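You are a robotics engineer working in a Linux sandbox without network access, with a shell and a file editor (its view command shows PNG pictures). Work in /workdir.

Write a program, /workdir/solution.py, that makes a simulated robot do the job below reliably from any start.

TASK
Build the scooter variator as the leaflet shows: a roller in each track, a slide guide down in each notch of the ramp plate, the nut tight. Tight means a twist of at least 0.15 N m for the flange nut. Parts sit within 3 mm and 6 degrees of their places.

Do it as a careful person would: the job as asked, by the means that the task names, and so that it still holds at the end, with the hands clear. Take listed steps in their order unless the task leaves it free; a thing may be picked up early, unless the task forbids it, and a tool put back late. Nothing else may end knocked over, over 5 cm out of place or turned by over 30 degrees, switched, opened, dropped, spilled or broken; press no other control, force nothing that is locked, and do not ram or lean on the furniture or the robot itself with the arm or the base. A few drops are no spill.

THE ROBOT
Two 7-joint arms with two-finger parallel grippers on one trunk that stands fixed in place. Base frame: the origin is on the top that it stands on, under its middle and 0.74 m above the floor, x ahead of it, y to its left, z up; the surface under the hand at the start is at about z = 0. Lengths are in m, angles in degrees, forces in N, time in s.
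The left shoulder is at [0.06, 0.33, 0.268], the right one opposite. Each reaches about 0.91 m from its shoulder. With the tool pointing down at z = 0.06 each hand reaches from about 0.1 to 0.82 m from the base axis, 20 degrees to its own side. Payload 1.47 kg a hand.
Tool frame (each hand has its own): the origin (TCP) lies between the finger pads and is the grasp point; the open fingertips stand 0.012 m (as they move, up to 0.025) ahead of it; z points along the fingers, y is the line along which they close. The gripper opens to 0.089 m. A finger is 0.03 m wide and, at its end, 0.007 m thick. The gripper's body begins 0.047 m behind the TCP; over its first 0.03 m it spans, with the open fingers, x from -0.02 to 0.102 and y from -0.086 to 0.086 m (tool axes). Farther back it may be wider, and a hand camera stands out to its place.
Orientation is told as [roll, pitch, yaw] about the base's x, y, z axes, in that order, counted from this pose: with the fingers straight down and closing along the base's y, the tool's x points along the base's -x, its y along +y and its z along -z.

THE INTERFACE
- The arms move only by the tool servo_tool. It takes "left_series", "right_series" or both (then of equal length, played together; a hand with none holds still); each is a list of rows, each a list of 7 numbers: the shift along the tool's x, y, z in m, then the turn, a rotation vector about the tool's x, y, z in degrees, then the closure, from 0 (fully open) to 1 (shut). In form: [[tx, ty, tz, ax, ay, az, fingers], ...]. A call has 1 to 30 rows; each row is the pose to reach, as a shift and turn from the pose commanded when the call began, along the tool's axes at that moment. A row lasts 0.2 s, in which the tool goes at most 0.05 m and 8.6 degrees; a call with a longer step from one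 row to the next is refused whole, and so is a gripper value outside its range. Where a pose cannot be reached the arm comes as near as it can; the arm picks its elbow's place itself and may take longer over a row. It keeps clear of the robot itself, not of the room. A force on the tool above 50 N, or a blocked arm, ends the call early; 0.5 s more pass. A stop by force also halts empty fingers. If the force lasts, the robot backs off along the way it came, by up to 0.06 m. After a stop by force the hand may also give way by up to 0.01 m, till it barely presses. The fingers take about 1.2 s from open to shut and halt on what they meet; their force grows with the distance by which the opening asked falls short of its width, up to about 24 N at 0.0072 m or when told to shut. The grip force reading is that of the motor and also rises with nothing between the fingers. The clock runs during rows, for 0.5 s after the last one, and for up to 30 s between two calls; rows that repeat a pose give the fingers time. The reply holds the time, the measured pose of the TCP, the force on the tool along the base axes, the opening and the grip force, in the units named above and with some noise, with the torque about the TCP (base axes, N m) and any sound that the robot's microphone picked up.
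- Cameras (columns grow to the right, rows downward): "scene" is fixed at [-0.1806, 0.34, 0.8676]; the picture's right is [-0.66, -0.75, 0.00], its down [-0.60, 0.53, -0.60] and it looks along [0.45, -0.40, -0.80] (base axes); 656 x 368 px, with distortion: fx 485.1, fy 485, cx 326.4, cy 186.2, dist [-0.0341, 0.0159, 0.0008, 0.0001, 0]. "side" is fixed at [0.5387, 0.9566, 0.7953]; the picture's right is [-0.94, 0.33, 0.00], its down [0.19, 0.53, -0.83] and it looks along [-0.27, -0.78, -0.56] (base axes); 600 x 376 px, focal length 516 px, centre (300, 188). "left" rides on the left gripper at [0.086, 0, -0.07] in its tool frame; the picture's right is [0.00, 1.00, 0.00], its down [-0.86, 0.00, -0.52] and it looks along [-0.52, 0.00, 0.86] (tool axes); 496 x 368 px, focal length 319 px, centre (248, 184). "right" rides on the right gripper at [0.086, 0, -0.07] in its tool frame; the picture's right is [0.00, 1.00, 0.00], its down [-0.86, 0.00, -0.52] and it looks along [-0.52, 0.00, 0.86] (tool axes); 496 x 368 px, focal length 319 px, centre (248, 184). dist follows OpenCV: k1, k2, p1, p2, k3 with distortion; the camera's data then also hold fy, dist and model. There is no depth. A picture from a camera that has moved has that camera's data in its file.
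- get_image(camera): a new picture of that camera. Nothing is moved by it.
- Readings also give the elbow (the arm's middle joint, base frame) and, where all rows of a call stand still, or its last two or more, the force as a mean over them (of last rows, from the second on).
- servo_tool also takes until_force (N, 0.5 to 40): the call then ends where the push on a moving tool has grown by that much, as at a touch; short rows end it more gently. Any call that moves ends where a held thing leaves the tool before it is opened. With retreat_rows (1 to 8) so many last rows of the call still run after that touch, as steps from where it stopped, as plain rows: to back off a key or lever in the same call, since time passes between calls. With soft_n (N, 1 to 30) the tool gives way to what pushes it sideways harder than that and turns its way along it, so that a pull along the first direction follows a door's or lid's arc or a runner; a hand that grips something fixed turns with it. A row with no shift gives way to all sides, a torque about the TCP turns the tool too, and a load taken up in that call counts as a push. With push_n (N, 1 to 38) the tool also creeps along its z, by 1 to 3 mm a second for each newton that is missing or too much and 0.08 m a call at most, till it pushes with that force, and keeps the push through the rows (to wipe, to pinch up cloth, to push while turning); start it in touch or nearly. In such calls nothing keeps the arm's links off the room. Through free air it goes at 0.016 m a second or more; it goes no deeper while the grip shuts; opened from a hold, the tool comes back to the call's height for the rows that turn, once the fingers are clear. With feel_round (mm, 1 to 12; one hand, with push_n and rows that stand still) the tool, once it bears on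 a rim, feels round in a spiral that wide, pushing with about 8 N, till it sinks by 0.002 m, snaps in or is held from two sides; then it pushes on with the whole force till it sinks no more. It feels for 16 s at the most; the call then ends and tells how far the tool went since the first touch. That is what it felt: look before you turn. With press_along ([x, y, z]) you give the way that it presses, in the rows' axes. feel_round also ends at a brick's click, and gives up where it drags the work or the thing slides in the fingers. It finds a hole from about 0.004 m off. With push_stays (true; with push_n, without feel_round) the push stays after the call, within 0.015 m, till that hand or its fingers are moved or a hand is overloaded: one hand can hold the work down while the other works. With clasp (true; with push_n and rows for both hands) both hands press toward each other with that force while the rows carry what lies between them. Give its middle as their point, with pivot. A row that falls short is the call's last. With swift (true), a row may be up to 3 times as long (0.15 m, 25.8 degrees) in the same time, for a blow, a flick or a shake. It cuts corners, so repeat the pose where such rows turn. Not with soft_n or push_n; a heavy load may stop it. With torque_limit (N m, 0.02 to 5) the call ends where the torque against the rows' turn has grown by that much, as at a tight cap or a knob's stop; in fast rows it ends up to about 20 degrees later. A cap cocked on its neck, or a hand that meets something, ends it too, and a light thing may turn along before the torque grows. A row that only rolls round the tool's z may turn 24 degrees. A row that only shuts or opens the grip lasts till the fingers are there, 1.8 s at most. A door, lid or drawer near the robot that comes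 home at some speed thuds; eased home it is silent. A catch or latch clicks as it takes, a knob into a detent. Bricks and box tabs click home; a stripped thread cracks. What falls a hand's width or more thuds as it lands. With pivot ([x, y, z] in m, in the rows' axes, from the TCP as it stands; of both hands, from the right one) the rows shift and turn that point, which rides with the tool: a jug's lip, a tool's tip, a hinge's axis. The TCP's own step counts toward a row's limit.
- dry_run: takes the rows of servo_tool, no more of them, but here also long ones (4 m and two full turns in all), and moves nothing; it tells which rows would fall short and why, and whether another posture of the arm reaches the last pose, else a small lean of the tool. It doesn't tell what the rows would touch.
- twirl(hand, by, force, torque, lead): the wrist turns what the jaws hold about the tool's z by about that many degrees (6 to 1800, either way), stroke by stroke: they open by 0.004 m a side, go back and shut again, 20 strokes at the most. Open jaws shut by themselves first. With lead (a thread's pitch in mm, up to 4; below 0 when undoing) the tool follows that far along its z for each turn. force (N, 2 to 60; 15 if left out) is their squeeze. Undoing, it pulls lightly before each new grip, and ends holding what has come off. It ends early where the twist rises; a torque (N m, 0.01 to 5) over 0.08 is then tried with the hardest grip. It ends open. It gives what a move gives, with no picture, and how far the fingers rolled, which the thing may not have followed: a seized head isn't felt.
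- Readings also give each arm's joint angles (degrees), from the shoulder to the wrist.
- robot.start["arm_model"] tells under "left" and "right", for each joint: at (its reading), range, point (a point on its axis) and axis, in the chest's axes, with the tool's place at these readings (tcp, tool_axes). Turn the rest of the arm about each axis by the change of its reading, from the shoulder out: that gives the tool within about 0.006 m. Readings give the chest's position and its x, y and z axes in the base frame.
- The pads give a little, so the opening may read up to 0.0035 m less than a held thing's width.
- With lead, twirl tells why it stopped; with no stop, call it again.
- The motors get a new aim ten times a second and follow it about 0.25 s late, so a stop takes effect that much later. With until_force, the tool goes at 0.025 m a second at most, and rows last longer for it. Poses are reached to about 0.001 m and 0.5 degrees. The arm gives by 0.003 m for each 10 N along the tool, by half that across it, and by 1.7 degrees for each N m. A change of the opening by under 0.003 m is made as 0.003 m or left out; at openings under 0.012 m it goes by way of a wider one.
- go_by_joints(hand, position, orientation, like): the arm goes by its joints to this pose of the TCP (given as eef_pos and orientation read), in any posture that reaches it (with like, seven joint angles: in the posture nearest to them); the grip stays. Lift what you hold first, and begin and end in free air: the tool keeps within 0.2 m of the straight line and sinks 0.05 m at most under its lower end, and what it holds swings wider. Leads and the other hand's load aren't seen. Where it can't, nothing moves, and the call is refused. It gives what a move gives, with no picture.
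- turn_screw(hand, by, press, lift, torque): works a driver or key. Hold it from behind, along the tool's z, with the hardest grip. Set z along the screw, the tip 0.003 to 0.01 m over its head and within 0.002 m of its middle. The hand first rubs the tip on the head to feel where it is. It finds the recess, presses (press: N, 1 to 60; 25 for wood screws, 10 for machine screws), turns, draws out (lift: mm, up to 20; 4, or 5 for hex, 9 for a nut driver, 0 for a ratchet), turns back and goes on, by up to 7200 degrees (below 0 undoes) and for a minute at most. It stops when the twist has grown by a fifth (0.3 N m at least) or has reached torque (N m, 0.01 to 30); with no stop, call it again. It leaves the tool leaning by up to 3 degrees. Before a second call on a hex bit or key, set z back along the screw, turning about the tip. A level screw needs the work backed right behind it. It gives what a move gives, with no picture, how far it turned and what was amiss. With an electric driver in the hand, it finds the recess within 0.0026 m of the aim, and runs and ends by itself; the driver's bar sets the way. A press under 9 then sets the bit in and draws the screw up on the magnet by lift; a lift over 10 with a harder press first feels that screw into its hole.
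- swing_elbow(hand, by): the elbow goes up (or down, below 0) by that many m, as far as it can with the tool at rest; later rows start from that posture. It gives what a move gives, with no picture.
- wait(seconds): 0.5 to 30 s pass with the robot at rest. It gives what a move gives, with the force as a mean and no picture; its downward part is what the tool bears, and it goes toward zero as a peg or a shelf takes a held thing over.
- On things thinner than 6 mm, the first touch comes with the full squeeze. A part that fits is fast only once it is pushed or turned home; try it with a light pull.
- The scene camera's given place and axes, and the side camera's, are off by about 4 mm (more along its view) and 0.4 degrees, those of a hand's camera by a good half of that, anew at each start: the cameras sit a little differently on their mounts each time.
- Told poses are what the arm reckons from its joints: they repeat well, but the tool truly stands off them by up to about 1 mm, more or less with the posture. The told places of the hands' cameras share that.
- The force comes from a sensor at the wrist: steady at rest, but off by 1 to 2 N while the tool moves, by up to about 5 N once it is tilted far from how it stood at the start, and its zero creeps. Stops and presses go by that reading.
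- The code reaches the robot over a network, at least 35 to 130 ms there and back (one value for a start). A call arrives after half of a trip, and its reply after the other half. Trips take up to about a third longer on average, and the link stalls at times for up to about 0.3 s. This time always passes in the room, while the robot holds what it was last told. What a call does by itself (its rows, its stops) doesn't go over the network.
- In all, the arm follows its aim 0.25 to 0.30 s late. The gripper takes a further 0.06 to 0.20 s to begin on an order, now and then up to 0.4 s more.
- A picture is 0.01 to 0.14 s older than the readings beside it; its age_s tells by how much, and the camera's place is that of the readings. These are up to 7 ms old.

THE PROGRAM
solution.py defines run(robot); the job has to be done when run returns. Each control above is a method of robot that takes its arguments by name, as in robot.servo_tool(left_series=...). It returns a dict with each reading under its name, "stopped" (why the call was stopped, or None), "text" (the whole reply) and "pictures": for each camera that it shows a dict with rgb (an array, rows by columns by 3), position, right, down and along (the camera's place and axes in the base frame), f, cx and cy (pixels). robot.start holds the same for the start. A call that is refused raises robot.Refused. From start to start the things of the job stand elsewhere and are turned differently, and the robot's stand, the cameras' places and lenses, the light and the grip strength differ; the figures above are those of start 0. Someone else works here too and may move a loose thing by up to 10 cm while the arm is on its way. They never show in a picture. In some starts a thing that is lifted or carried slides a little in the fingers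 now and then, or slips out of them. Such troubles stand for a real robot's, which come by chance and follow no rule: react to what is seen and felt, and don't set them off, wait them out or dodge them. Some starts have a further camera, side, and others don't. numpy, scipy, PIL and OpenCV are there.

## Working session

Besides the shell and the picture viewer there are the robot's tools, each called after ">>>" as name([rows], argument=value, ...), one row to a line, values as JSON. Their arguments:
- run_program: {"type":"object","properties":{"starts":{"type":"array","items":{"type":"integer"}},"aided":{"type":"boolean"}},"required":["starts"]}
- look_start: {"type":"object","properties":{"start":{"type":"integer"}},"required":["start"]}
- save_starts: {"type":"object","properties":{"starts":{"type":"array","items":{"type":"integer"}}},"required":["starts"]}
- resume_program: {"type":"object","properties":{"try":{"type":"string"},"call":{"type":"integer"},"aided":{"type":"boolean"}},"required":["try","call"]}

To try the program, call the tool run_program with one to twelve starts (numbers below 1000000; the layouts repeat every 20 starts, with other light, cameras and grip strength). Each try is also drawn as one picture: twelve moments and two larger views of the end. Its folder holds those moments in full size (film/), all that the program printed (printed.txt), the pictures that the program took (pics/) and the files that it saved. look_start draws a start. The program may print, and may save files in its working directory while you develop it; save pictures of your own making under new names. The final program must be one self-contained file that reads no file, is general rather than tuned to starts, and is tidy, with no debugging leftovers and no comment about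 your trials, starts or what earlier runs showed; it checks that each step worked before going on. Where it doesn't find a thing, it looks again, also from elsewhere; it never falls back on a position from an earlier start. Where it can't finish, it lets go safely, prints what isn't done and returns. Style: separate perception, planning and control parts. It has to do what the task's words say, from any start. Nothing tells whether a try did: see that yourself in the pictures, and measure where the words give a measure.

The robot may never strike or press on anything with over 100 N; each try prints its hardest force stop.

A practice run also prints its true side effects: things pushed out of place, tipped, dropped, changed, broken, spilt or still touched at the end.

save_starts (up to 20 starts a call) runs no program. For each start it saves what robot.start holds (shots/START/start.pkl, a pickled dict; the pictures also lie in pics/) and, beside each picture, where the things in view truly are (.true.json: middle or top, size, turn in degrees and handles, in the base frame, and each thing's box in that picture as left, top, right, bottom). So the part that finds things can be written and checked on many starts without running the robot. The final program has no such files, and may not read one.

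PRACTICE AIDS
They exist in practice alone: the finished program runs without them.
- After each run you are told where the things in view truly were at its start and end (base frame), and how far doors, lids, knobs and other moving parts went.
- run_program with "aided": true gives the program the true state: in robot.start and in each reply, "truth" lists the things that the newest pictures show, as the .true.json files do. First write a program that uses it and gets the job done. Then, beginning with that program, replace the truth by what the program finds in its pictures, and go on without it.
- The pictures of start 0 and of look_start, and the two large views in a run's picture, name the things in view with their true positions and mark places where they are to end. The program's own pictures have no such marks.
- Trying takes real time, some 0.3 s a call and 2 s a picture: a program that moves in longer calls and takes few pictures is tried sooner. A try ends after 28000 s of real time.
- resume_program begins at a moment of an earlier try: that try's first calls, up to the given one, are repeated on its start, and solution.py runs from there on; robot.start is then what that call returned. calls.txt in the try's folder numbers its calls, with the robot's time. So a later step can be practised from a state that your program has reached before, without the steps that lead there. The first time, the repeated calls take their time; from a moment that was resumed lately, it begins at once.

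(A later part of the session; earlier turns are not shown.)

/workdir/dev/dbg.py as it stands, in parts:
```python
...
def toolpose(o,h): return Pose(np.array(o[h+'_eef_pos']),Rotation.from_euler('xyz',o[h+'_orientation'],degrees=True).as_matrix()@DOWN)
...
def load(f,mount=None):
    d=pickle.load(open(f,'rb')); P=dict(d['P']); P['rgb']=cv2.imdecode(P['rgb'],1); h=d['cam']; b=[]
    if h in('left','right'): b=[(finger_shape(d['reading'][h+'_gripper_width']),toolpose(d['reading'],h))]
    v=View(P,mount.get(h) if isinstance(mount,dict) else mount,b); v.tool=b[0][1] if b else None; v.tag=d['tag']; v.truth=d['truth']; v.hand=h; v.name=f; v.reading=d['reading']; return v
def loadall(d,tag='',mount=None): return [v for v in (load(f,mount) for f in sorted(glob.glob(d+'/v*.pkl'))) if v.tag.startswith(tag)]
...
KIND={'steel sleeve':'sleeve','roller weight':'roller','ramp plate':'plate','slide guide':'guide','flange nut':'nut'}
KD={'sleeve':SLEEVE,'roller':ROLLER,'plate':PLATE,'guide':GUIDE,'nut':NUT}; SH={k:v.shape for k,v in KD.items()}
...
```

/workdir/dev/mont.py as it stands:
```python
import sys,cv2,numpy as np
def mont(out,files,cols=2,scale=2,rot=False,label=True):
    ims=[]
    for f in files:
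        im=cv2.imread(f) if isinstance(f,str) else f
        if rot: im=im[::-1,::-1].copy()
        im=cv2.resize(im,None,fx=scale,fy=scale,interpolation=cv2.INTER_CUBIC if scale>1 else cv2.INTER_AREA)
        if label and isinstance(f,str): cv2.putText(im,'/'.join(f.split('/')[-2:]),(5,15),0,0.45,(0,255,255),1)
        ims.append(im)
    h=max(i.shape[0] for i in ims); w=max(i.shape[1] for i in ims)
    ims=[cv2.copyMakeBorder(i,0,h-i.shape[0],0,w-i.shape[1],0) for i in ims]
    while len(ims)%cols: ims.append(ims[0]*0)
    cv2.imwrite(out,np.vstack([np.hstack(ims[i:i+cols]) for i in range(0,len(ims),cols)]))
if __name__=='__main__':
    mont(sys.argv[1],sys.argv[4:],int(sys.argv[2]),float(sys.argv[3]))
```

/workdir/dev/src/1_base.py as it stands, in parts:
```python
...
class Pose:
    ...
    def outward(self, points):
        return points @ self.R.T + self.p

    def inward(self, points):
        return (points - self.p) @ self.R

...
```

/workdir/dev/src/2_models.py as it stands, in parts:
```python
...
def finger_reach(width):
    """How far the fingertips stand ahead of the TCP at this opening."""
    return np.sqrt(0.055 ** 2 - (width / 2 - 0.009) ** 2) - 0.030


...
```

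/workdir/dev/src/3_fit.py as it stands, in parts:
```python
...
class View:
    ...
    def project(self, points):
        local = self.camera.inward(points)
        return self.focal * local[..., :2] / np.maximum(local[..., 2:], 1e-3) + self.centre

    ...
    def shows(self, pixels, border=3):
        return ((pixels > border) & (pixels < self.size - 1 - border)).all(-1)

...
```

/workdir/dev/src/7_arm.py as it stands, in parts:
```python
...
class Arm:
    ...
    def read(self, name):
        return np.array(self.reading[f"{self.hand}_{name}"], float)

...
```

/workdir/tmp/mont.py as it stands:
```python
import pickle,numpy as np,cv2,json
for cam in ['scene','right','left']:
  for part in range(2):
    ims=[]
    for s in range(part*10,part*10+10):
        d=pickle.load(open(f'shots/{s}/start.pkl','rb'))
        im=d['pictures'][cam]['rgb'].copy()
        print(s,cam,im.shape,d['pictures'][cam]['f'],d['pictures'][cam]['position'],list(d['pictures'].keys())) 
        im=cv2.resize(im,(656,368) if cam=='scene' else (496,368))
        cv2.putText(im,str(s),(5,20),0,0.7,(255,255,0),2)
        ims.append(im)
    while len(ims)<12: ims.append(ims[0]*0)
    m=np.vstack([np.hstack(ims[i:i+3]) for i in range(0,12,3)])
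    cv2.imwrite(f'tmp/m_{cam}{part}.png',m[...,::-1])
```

```bash
cd /workdir && grep -A1 "until_force" runs/015_start0/log.txt | grep -v "^--" | paste - - | awk '{print}' | grep -v "0.0, 0.0, 0.0, x" | sed 's/J\[[^]]*\]//; s/the force on the tool changed.*got/TOUCH/' | grep -v "w=0.02[67]\|w=0.03[16]" | cut -c1-200 | tail -22; grep twirl runs/015_start0/log.txt | cut -c1-250; tail -5 runs/015_start0/calls.txt | cut -c1-100
```

```text
46 t=93.4 servo r [0.3055, -0.0108, 0.0705] [0.0, -0.6, 165.0] F[-0.4, 0.4, -0.7] w=0.024  {'until_force': 5}  	   # off [-0.2, 0.1, -0.4]
65 t=118.2 servo r [0.3285, -0.0234, 0.0734] [0.1, 0.0, 149.8] F[-0.4, 0.0, -0.2] w=0.0148  {'until_force': 4}  	   # off [0.4, -0.3, -0.1]
84 t=141.0 servo r [0.2797, 0.0047, 0.0732] [0.2, 0.1, 149.5] F[-0.6, 0.2, -0.4] w=0.0152  {'until_force': 4}  	   # off [-0.1, 0.4, -0.3]
103 t=163.6 servo r [0.3295, 0.0036, 0.0732] [-0.2, -0.1, -150.3] F[-0.5, -0.1, -0.5] w=0.0148  {'until_force': 4}  	   # off [0.2, 0.5, -0.3]
122 t=186.6 servo r [0.2808, -0.0234, 0.0787] [0.2, 0.0, 29.8] F[-0.1, -0.5, -0.5] w=0.0148  {'until_force': 4}  stopped in row 2 (right hand): TOUCH	   # off [0.5, -0.3, 5.2]
141 t=209.0 servo r [0.3051, -0.0383, 0.0734] [-0.1, 0.1, -90.3] F[-0.3, -0.2, -0.3] w=0.0148  {'until_force': 4}  	   # off [-0.5, 0.0, -0.1]
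160 t=232.1 servo r [0.3054, 0.0177, 0.0734] [0.1, 0.1, 89.9] F[-0.1, -0.5, -0.3] w=0.0148  {'until_force': 4}  	   # off [0.1, -0.4, -0.1]
176 t=252.7 servo r [0.2564, -0.2351, 0.0593] [0.1, 0.0, 21.3] F[0.1, -0.3, -0.1] w=0.04  {'until_force': 8}  	   # off [-0.0, -0.2, 0.3]
179 t=256.2 servo r [0.2568, -0.2347, 0.0299] [0.0, 0.0, 21.8] F[-0.3, -0.2, -0.1] w=0.04  {'until_force': 6}  	   # off [0.2, 0.2, 0.1]
194 t=273.6 servo r [0.3052, -0.0097, 0.0792] [0.0, 0.0, 0.0] F[-0.1, -0.5, 1.6] w=0.028  {'until_force': 5}  	   # off [0.5, 0.3, 1.4]
213 t=296.2 servo r [0.264, -0.0098, 0.0809] [0.0, 1.0, -0.2] F[1.5, -3.0, 2.1] w=0.016  {'until_force': 8}  	   # off [0.9, -0.7, 0.4]
221 t=306.9 servo r [0.3005, -0.1172, 0.0614] [-0.2, 0.2, -122.9] F[-0.1, -0.3, -0.1] w=0.0284  {'until_force': 8}  	   # off [-0.4, 0.1, -0.6]
224 t=309.6 servo r [0.3019, -0.1175, 0.0352] [0.2, 0.0, -122.4] F[0.1, -0.3, -0.2] w=0.0284  {'until_force': 6}  	   # off [0.5, -0.2, -0.3]
232 t=317.5 servo r [0.326, 0.0269, 0.0811] [-0.1, -0.6, -120.3] F[-2.3, -3.3, 3.3] w=0.016  {'until_force': 8}  	   # off [-0.7, -0.5, 0.6]
240 t=329.1 servo r [0.3782, 0.1477, 0.0621] [0.1, -0.2, 108.6] F[-0.1, -0.2, 0.0] w=0.0284  {'until_force': 8}  	   # off [0.4, -0.0, 0.1]
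243 t=331.8 servo r [0.3793, 0.1477, 0.0357] [0.0, -0.2, 113.3] F[-0.2, -0.2, -0.1] w=0.0284  {'until_force': 6}  	   # off [0.6, 0.0, 0.2]
251 t=343.3 servo r [0.3268, -0.047, 0.0818] [0.1, 4.4, -60.3] F[-1.3, -1.5, 2.6] w=0.016  {'until_force': 8}  	   # off [0.0, -0.0, 1.3]
270 t=367.0 servo r [0.3047, -0.0103, 0.1008] [0.1, 1.0, -119.9] F[-0.1, -0.6, 0.6] w=0.0188  {'until_force': 4}  stopped in row 2 (right hand): TOUCH	   # off [-0.3, 0.2, 5.8]
271 t=428.6 twirl r [0.3047, -0.0101, 0.0965] [-1.0, -0.8, 79.1] F[0.0, -0.6, 0.2] w=0.0292 J[28, -1, 25, 142, 0, 37, 154] {'by': 1080, 'force': 15, 'torque': 0.3, 'lead': 1.25} 1060.0 
272 t=488.0 twirl r [0.3048, -0.0103, 0.092] [-1.0, -0.4, 79.0] F[0.2, -0.5, 0.2] w=0.0292 J[26, 0, 26, 142, -1, 37, 155] {'by': 1080, 'force': 15, 'torque': 0.3, 'lead': 1.25} 900.0 
273 t=522.3 twirl r [0.3047, -0.0098, 0.0909] [0.6, 0.9, -100.9] F[-0.2, -0.3, 0.1] w=0.0292 J[26, 0, 26, 142, 0, 36, -26] {'by': 1080, 'force': 15, 'torque': 0.3, 'lead': 1.25} 219.0 the twist at the wrist rose to the torque asked for
275 524.5 s servo_tool
276 524.6 s get_image
277 526.8 s go_by_joints
278 526.9 s get_image
279 529.2 s go_by_joints
```

```bash
cd /workdir && grep "# loose" runs/015_start1[24]/log.txt | cut -c1-330 | sed -n '2p;5p;7p'; python3 - <<'E'
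import os; os.chdir('/workdir')
exec(open('dev/dbg.py').read())
ims=[]
for d,P in (('runs/015_start14',[0.436,0.119,0.012]),('runs/015_start12',[0.355,0.126,0.008])):
    V=loadall(d,'survey')[-6:]
    for v in V:
        u=v.project(np.array(P))
        if v.shows(u): im=cv2.getRectSubPix(v.rgb[...,::-1].copy(),(90,90),tuple(u)); ims.append(cv2.resize(im,None,fx=3,fy=3,interpolation=cv2.INTER_CUBIC))
mont('tmp/a.png',ims,6,1)
mont('tmp/b.png',[np.ascontiguousarray(v.rgb[...,::-1]) for v in loadall('runs/015_start0','line_up')[::2]]+[np.ascontiguousarray(v.rgb[...,::-1]) for v in loadall('runs/015_start0','inspect')[12::2]],4,0.85)
E
```

```text
runs/015_start12/log.txt:   # loose [('ramp p', [208, -209, 7], np.float64(0.48)), ('flange', [312, -272, 6], np.float64(0.32)), ('slide ', [470, 347, 8], np.float64(0.48)), ('slide ', [235, -70, 8], np.float64(0.47)), ('slide ', [364, 100, 8], np.float64(0.46))]
runs/015_start12/log.txt:   # loose [('ramp p', [209, -209, 7], np.float64(0.46)), ('flange', [312, -272, 6], np.float64(0.32)), ('slide ', [470, 347, 8], np.float64(0.5)), ('slide ', [235, -70, 8], np.float64(0.47)), ('slide ', [364, 100, 8], np.float64(0.5))]
runs/015_start14/log.txt:   # loose [('ramp p', [386, -217, 7], np.float64(0.56)), ('roller', [238, 238, 16], np.float64(0.44)), ('roller', [238, 195, 16], np.float64(0.43)), ('roller', [293, 148, 16], np.float64(0.45)), ('roller', [237, 151, 16], np.float64(0.45)), ('roller', [296, 236, 16], np.float64(0.44)), ('roller', [295, 
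```

View /workdir/tmp/a.png

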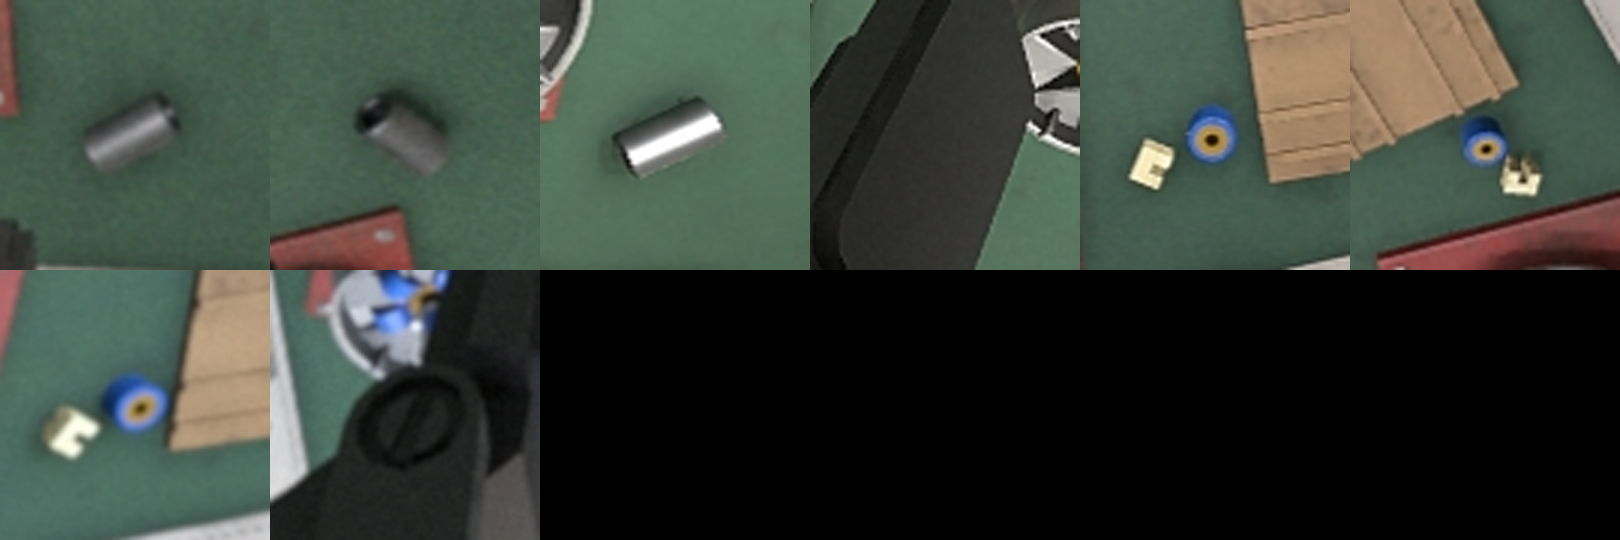

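View /workdir/tmp/b.png

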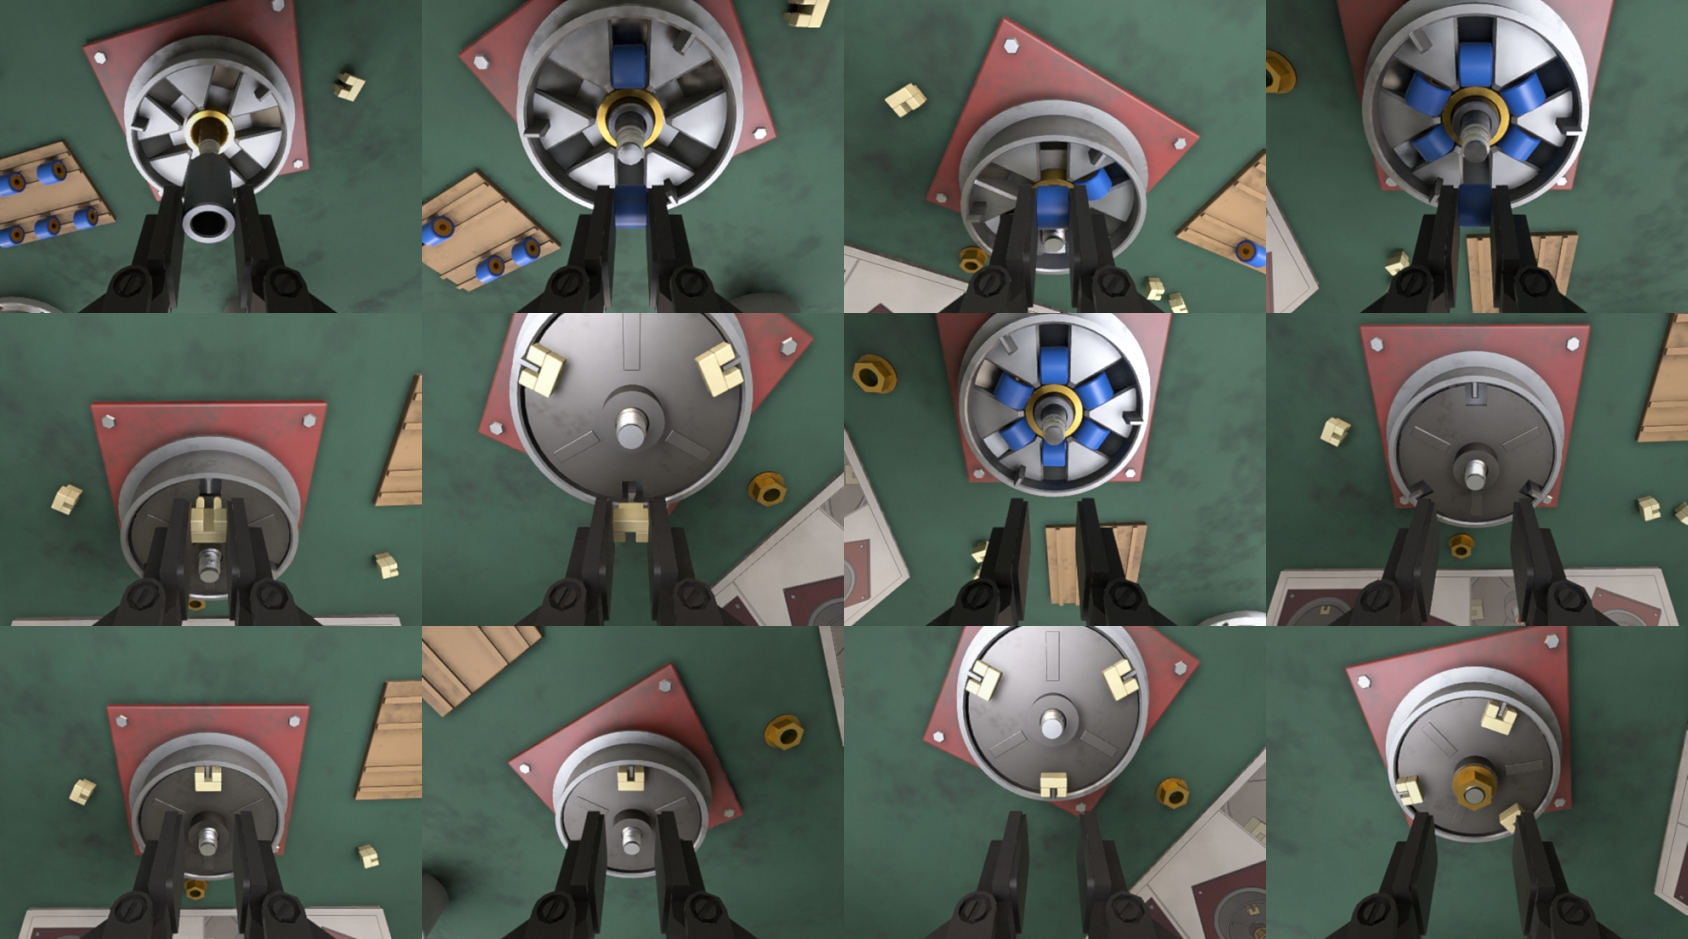

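```bash
cd /workdir && cat > dev/inhand.py <<'E'
exec(open('dev/dbg.py').read())
for d in sys.argv[1:]:
    out=[]
    for f in sorted(glob.glob(d+'/v*.pkl')):
        D=pickle.load(open(f,'rb'))
        if not D['tag'].startswith(('pick','line_up')): continue
        T=toolpose(D['reading'],D['cam']); tip=T.outward(np.array([0,0,0.025]))
        c=[t for t in D['truth'] if t['name'] in KIND and np.linalg.norm(t['centre']-tip)<0.02]
        for t in c:
            q=T.inward(np.array(t['centre']))*1e3; k=KD[KIND[t['name']]]
            out.append(f"{D['tag'][0]}{k.name[:5]}({q[0]:.1f},{q[2]-1e3*(k.grip+finger_reach(k.width)):.1f},t{t['tilt']})")
    print(d,' '.join(out))
E
python3 dev/inhand.py runs/015_start0 runs/015_start12
```

```text
runs/015_start0 psleev(-0.5,0.8,t0) lsleev(0.1,0.2,t0) prolle(1.7,0.2,t90) lrolle(1.7,-0.2,t90) prolle(-0.2,0.1,t90) lrolle(-0.1,-0.4,t90) prolle(-0.2,-0.1,t90) lrolle(-0.1,0.3,t90) prolle(-0.2,-0.5,t90) lrolle(-0.1,0.0,t90) prolle(0.5,-0.2,t90) lrolle(0.1,0.4,t90) prolle(0.6,0.9,t90) lrolle(-0.2,1.1,t90) pramp (-0.2,-0.2,t0) lramp (0.5,-0.6,t0) pslide(0.6,-0.5,t0) lslide(0.1,-0.5,t0) pslide(0.6,0.3,t0) lslide(0.3,-0.7,t0) pslide(-0.7,0.2,t0) lslide(0.4,0.3,t0) pflang(0.6,0.2,t0) lflang(0.3,0.5,t0)
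runs/015_start12 psleev(0.4,0.9,t0) lsleev(-0.1,0.7,t0) prolle(0.3,0.5,t90) lrolle(0.0,0.3,t90) prolle(1.6,-0.2,t90) lrolle(1.8,0.8,t90) prolle(0.2,0.2,t90) lrolle(-0.1,0.2,t90) prolle(0.3,-0.2,t90) lrolle(0.2,0.2,t90) prolle(0.7,0.1,t90) lrolle(0.1,-0.3,t90) prolle(0.4,0.2,t90)
```

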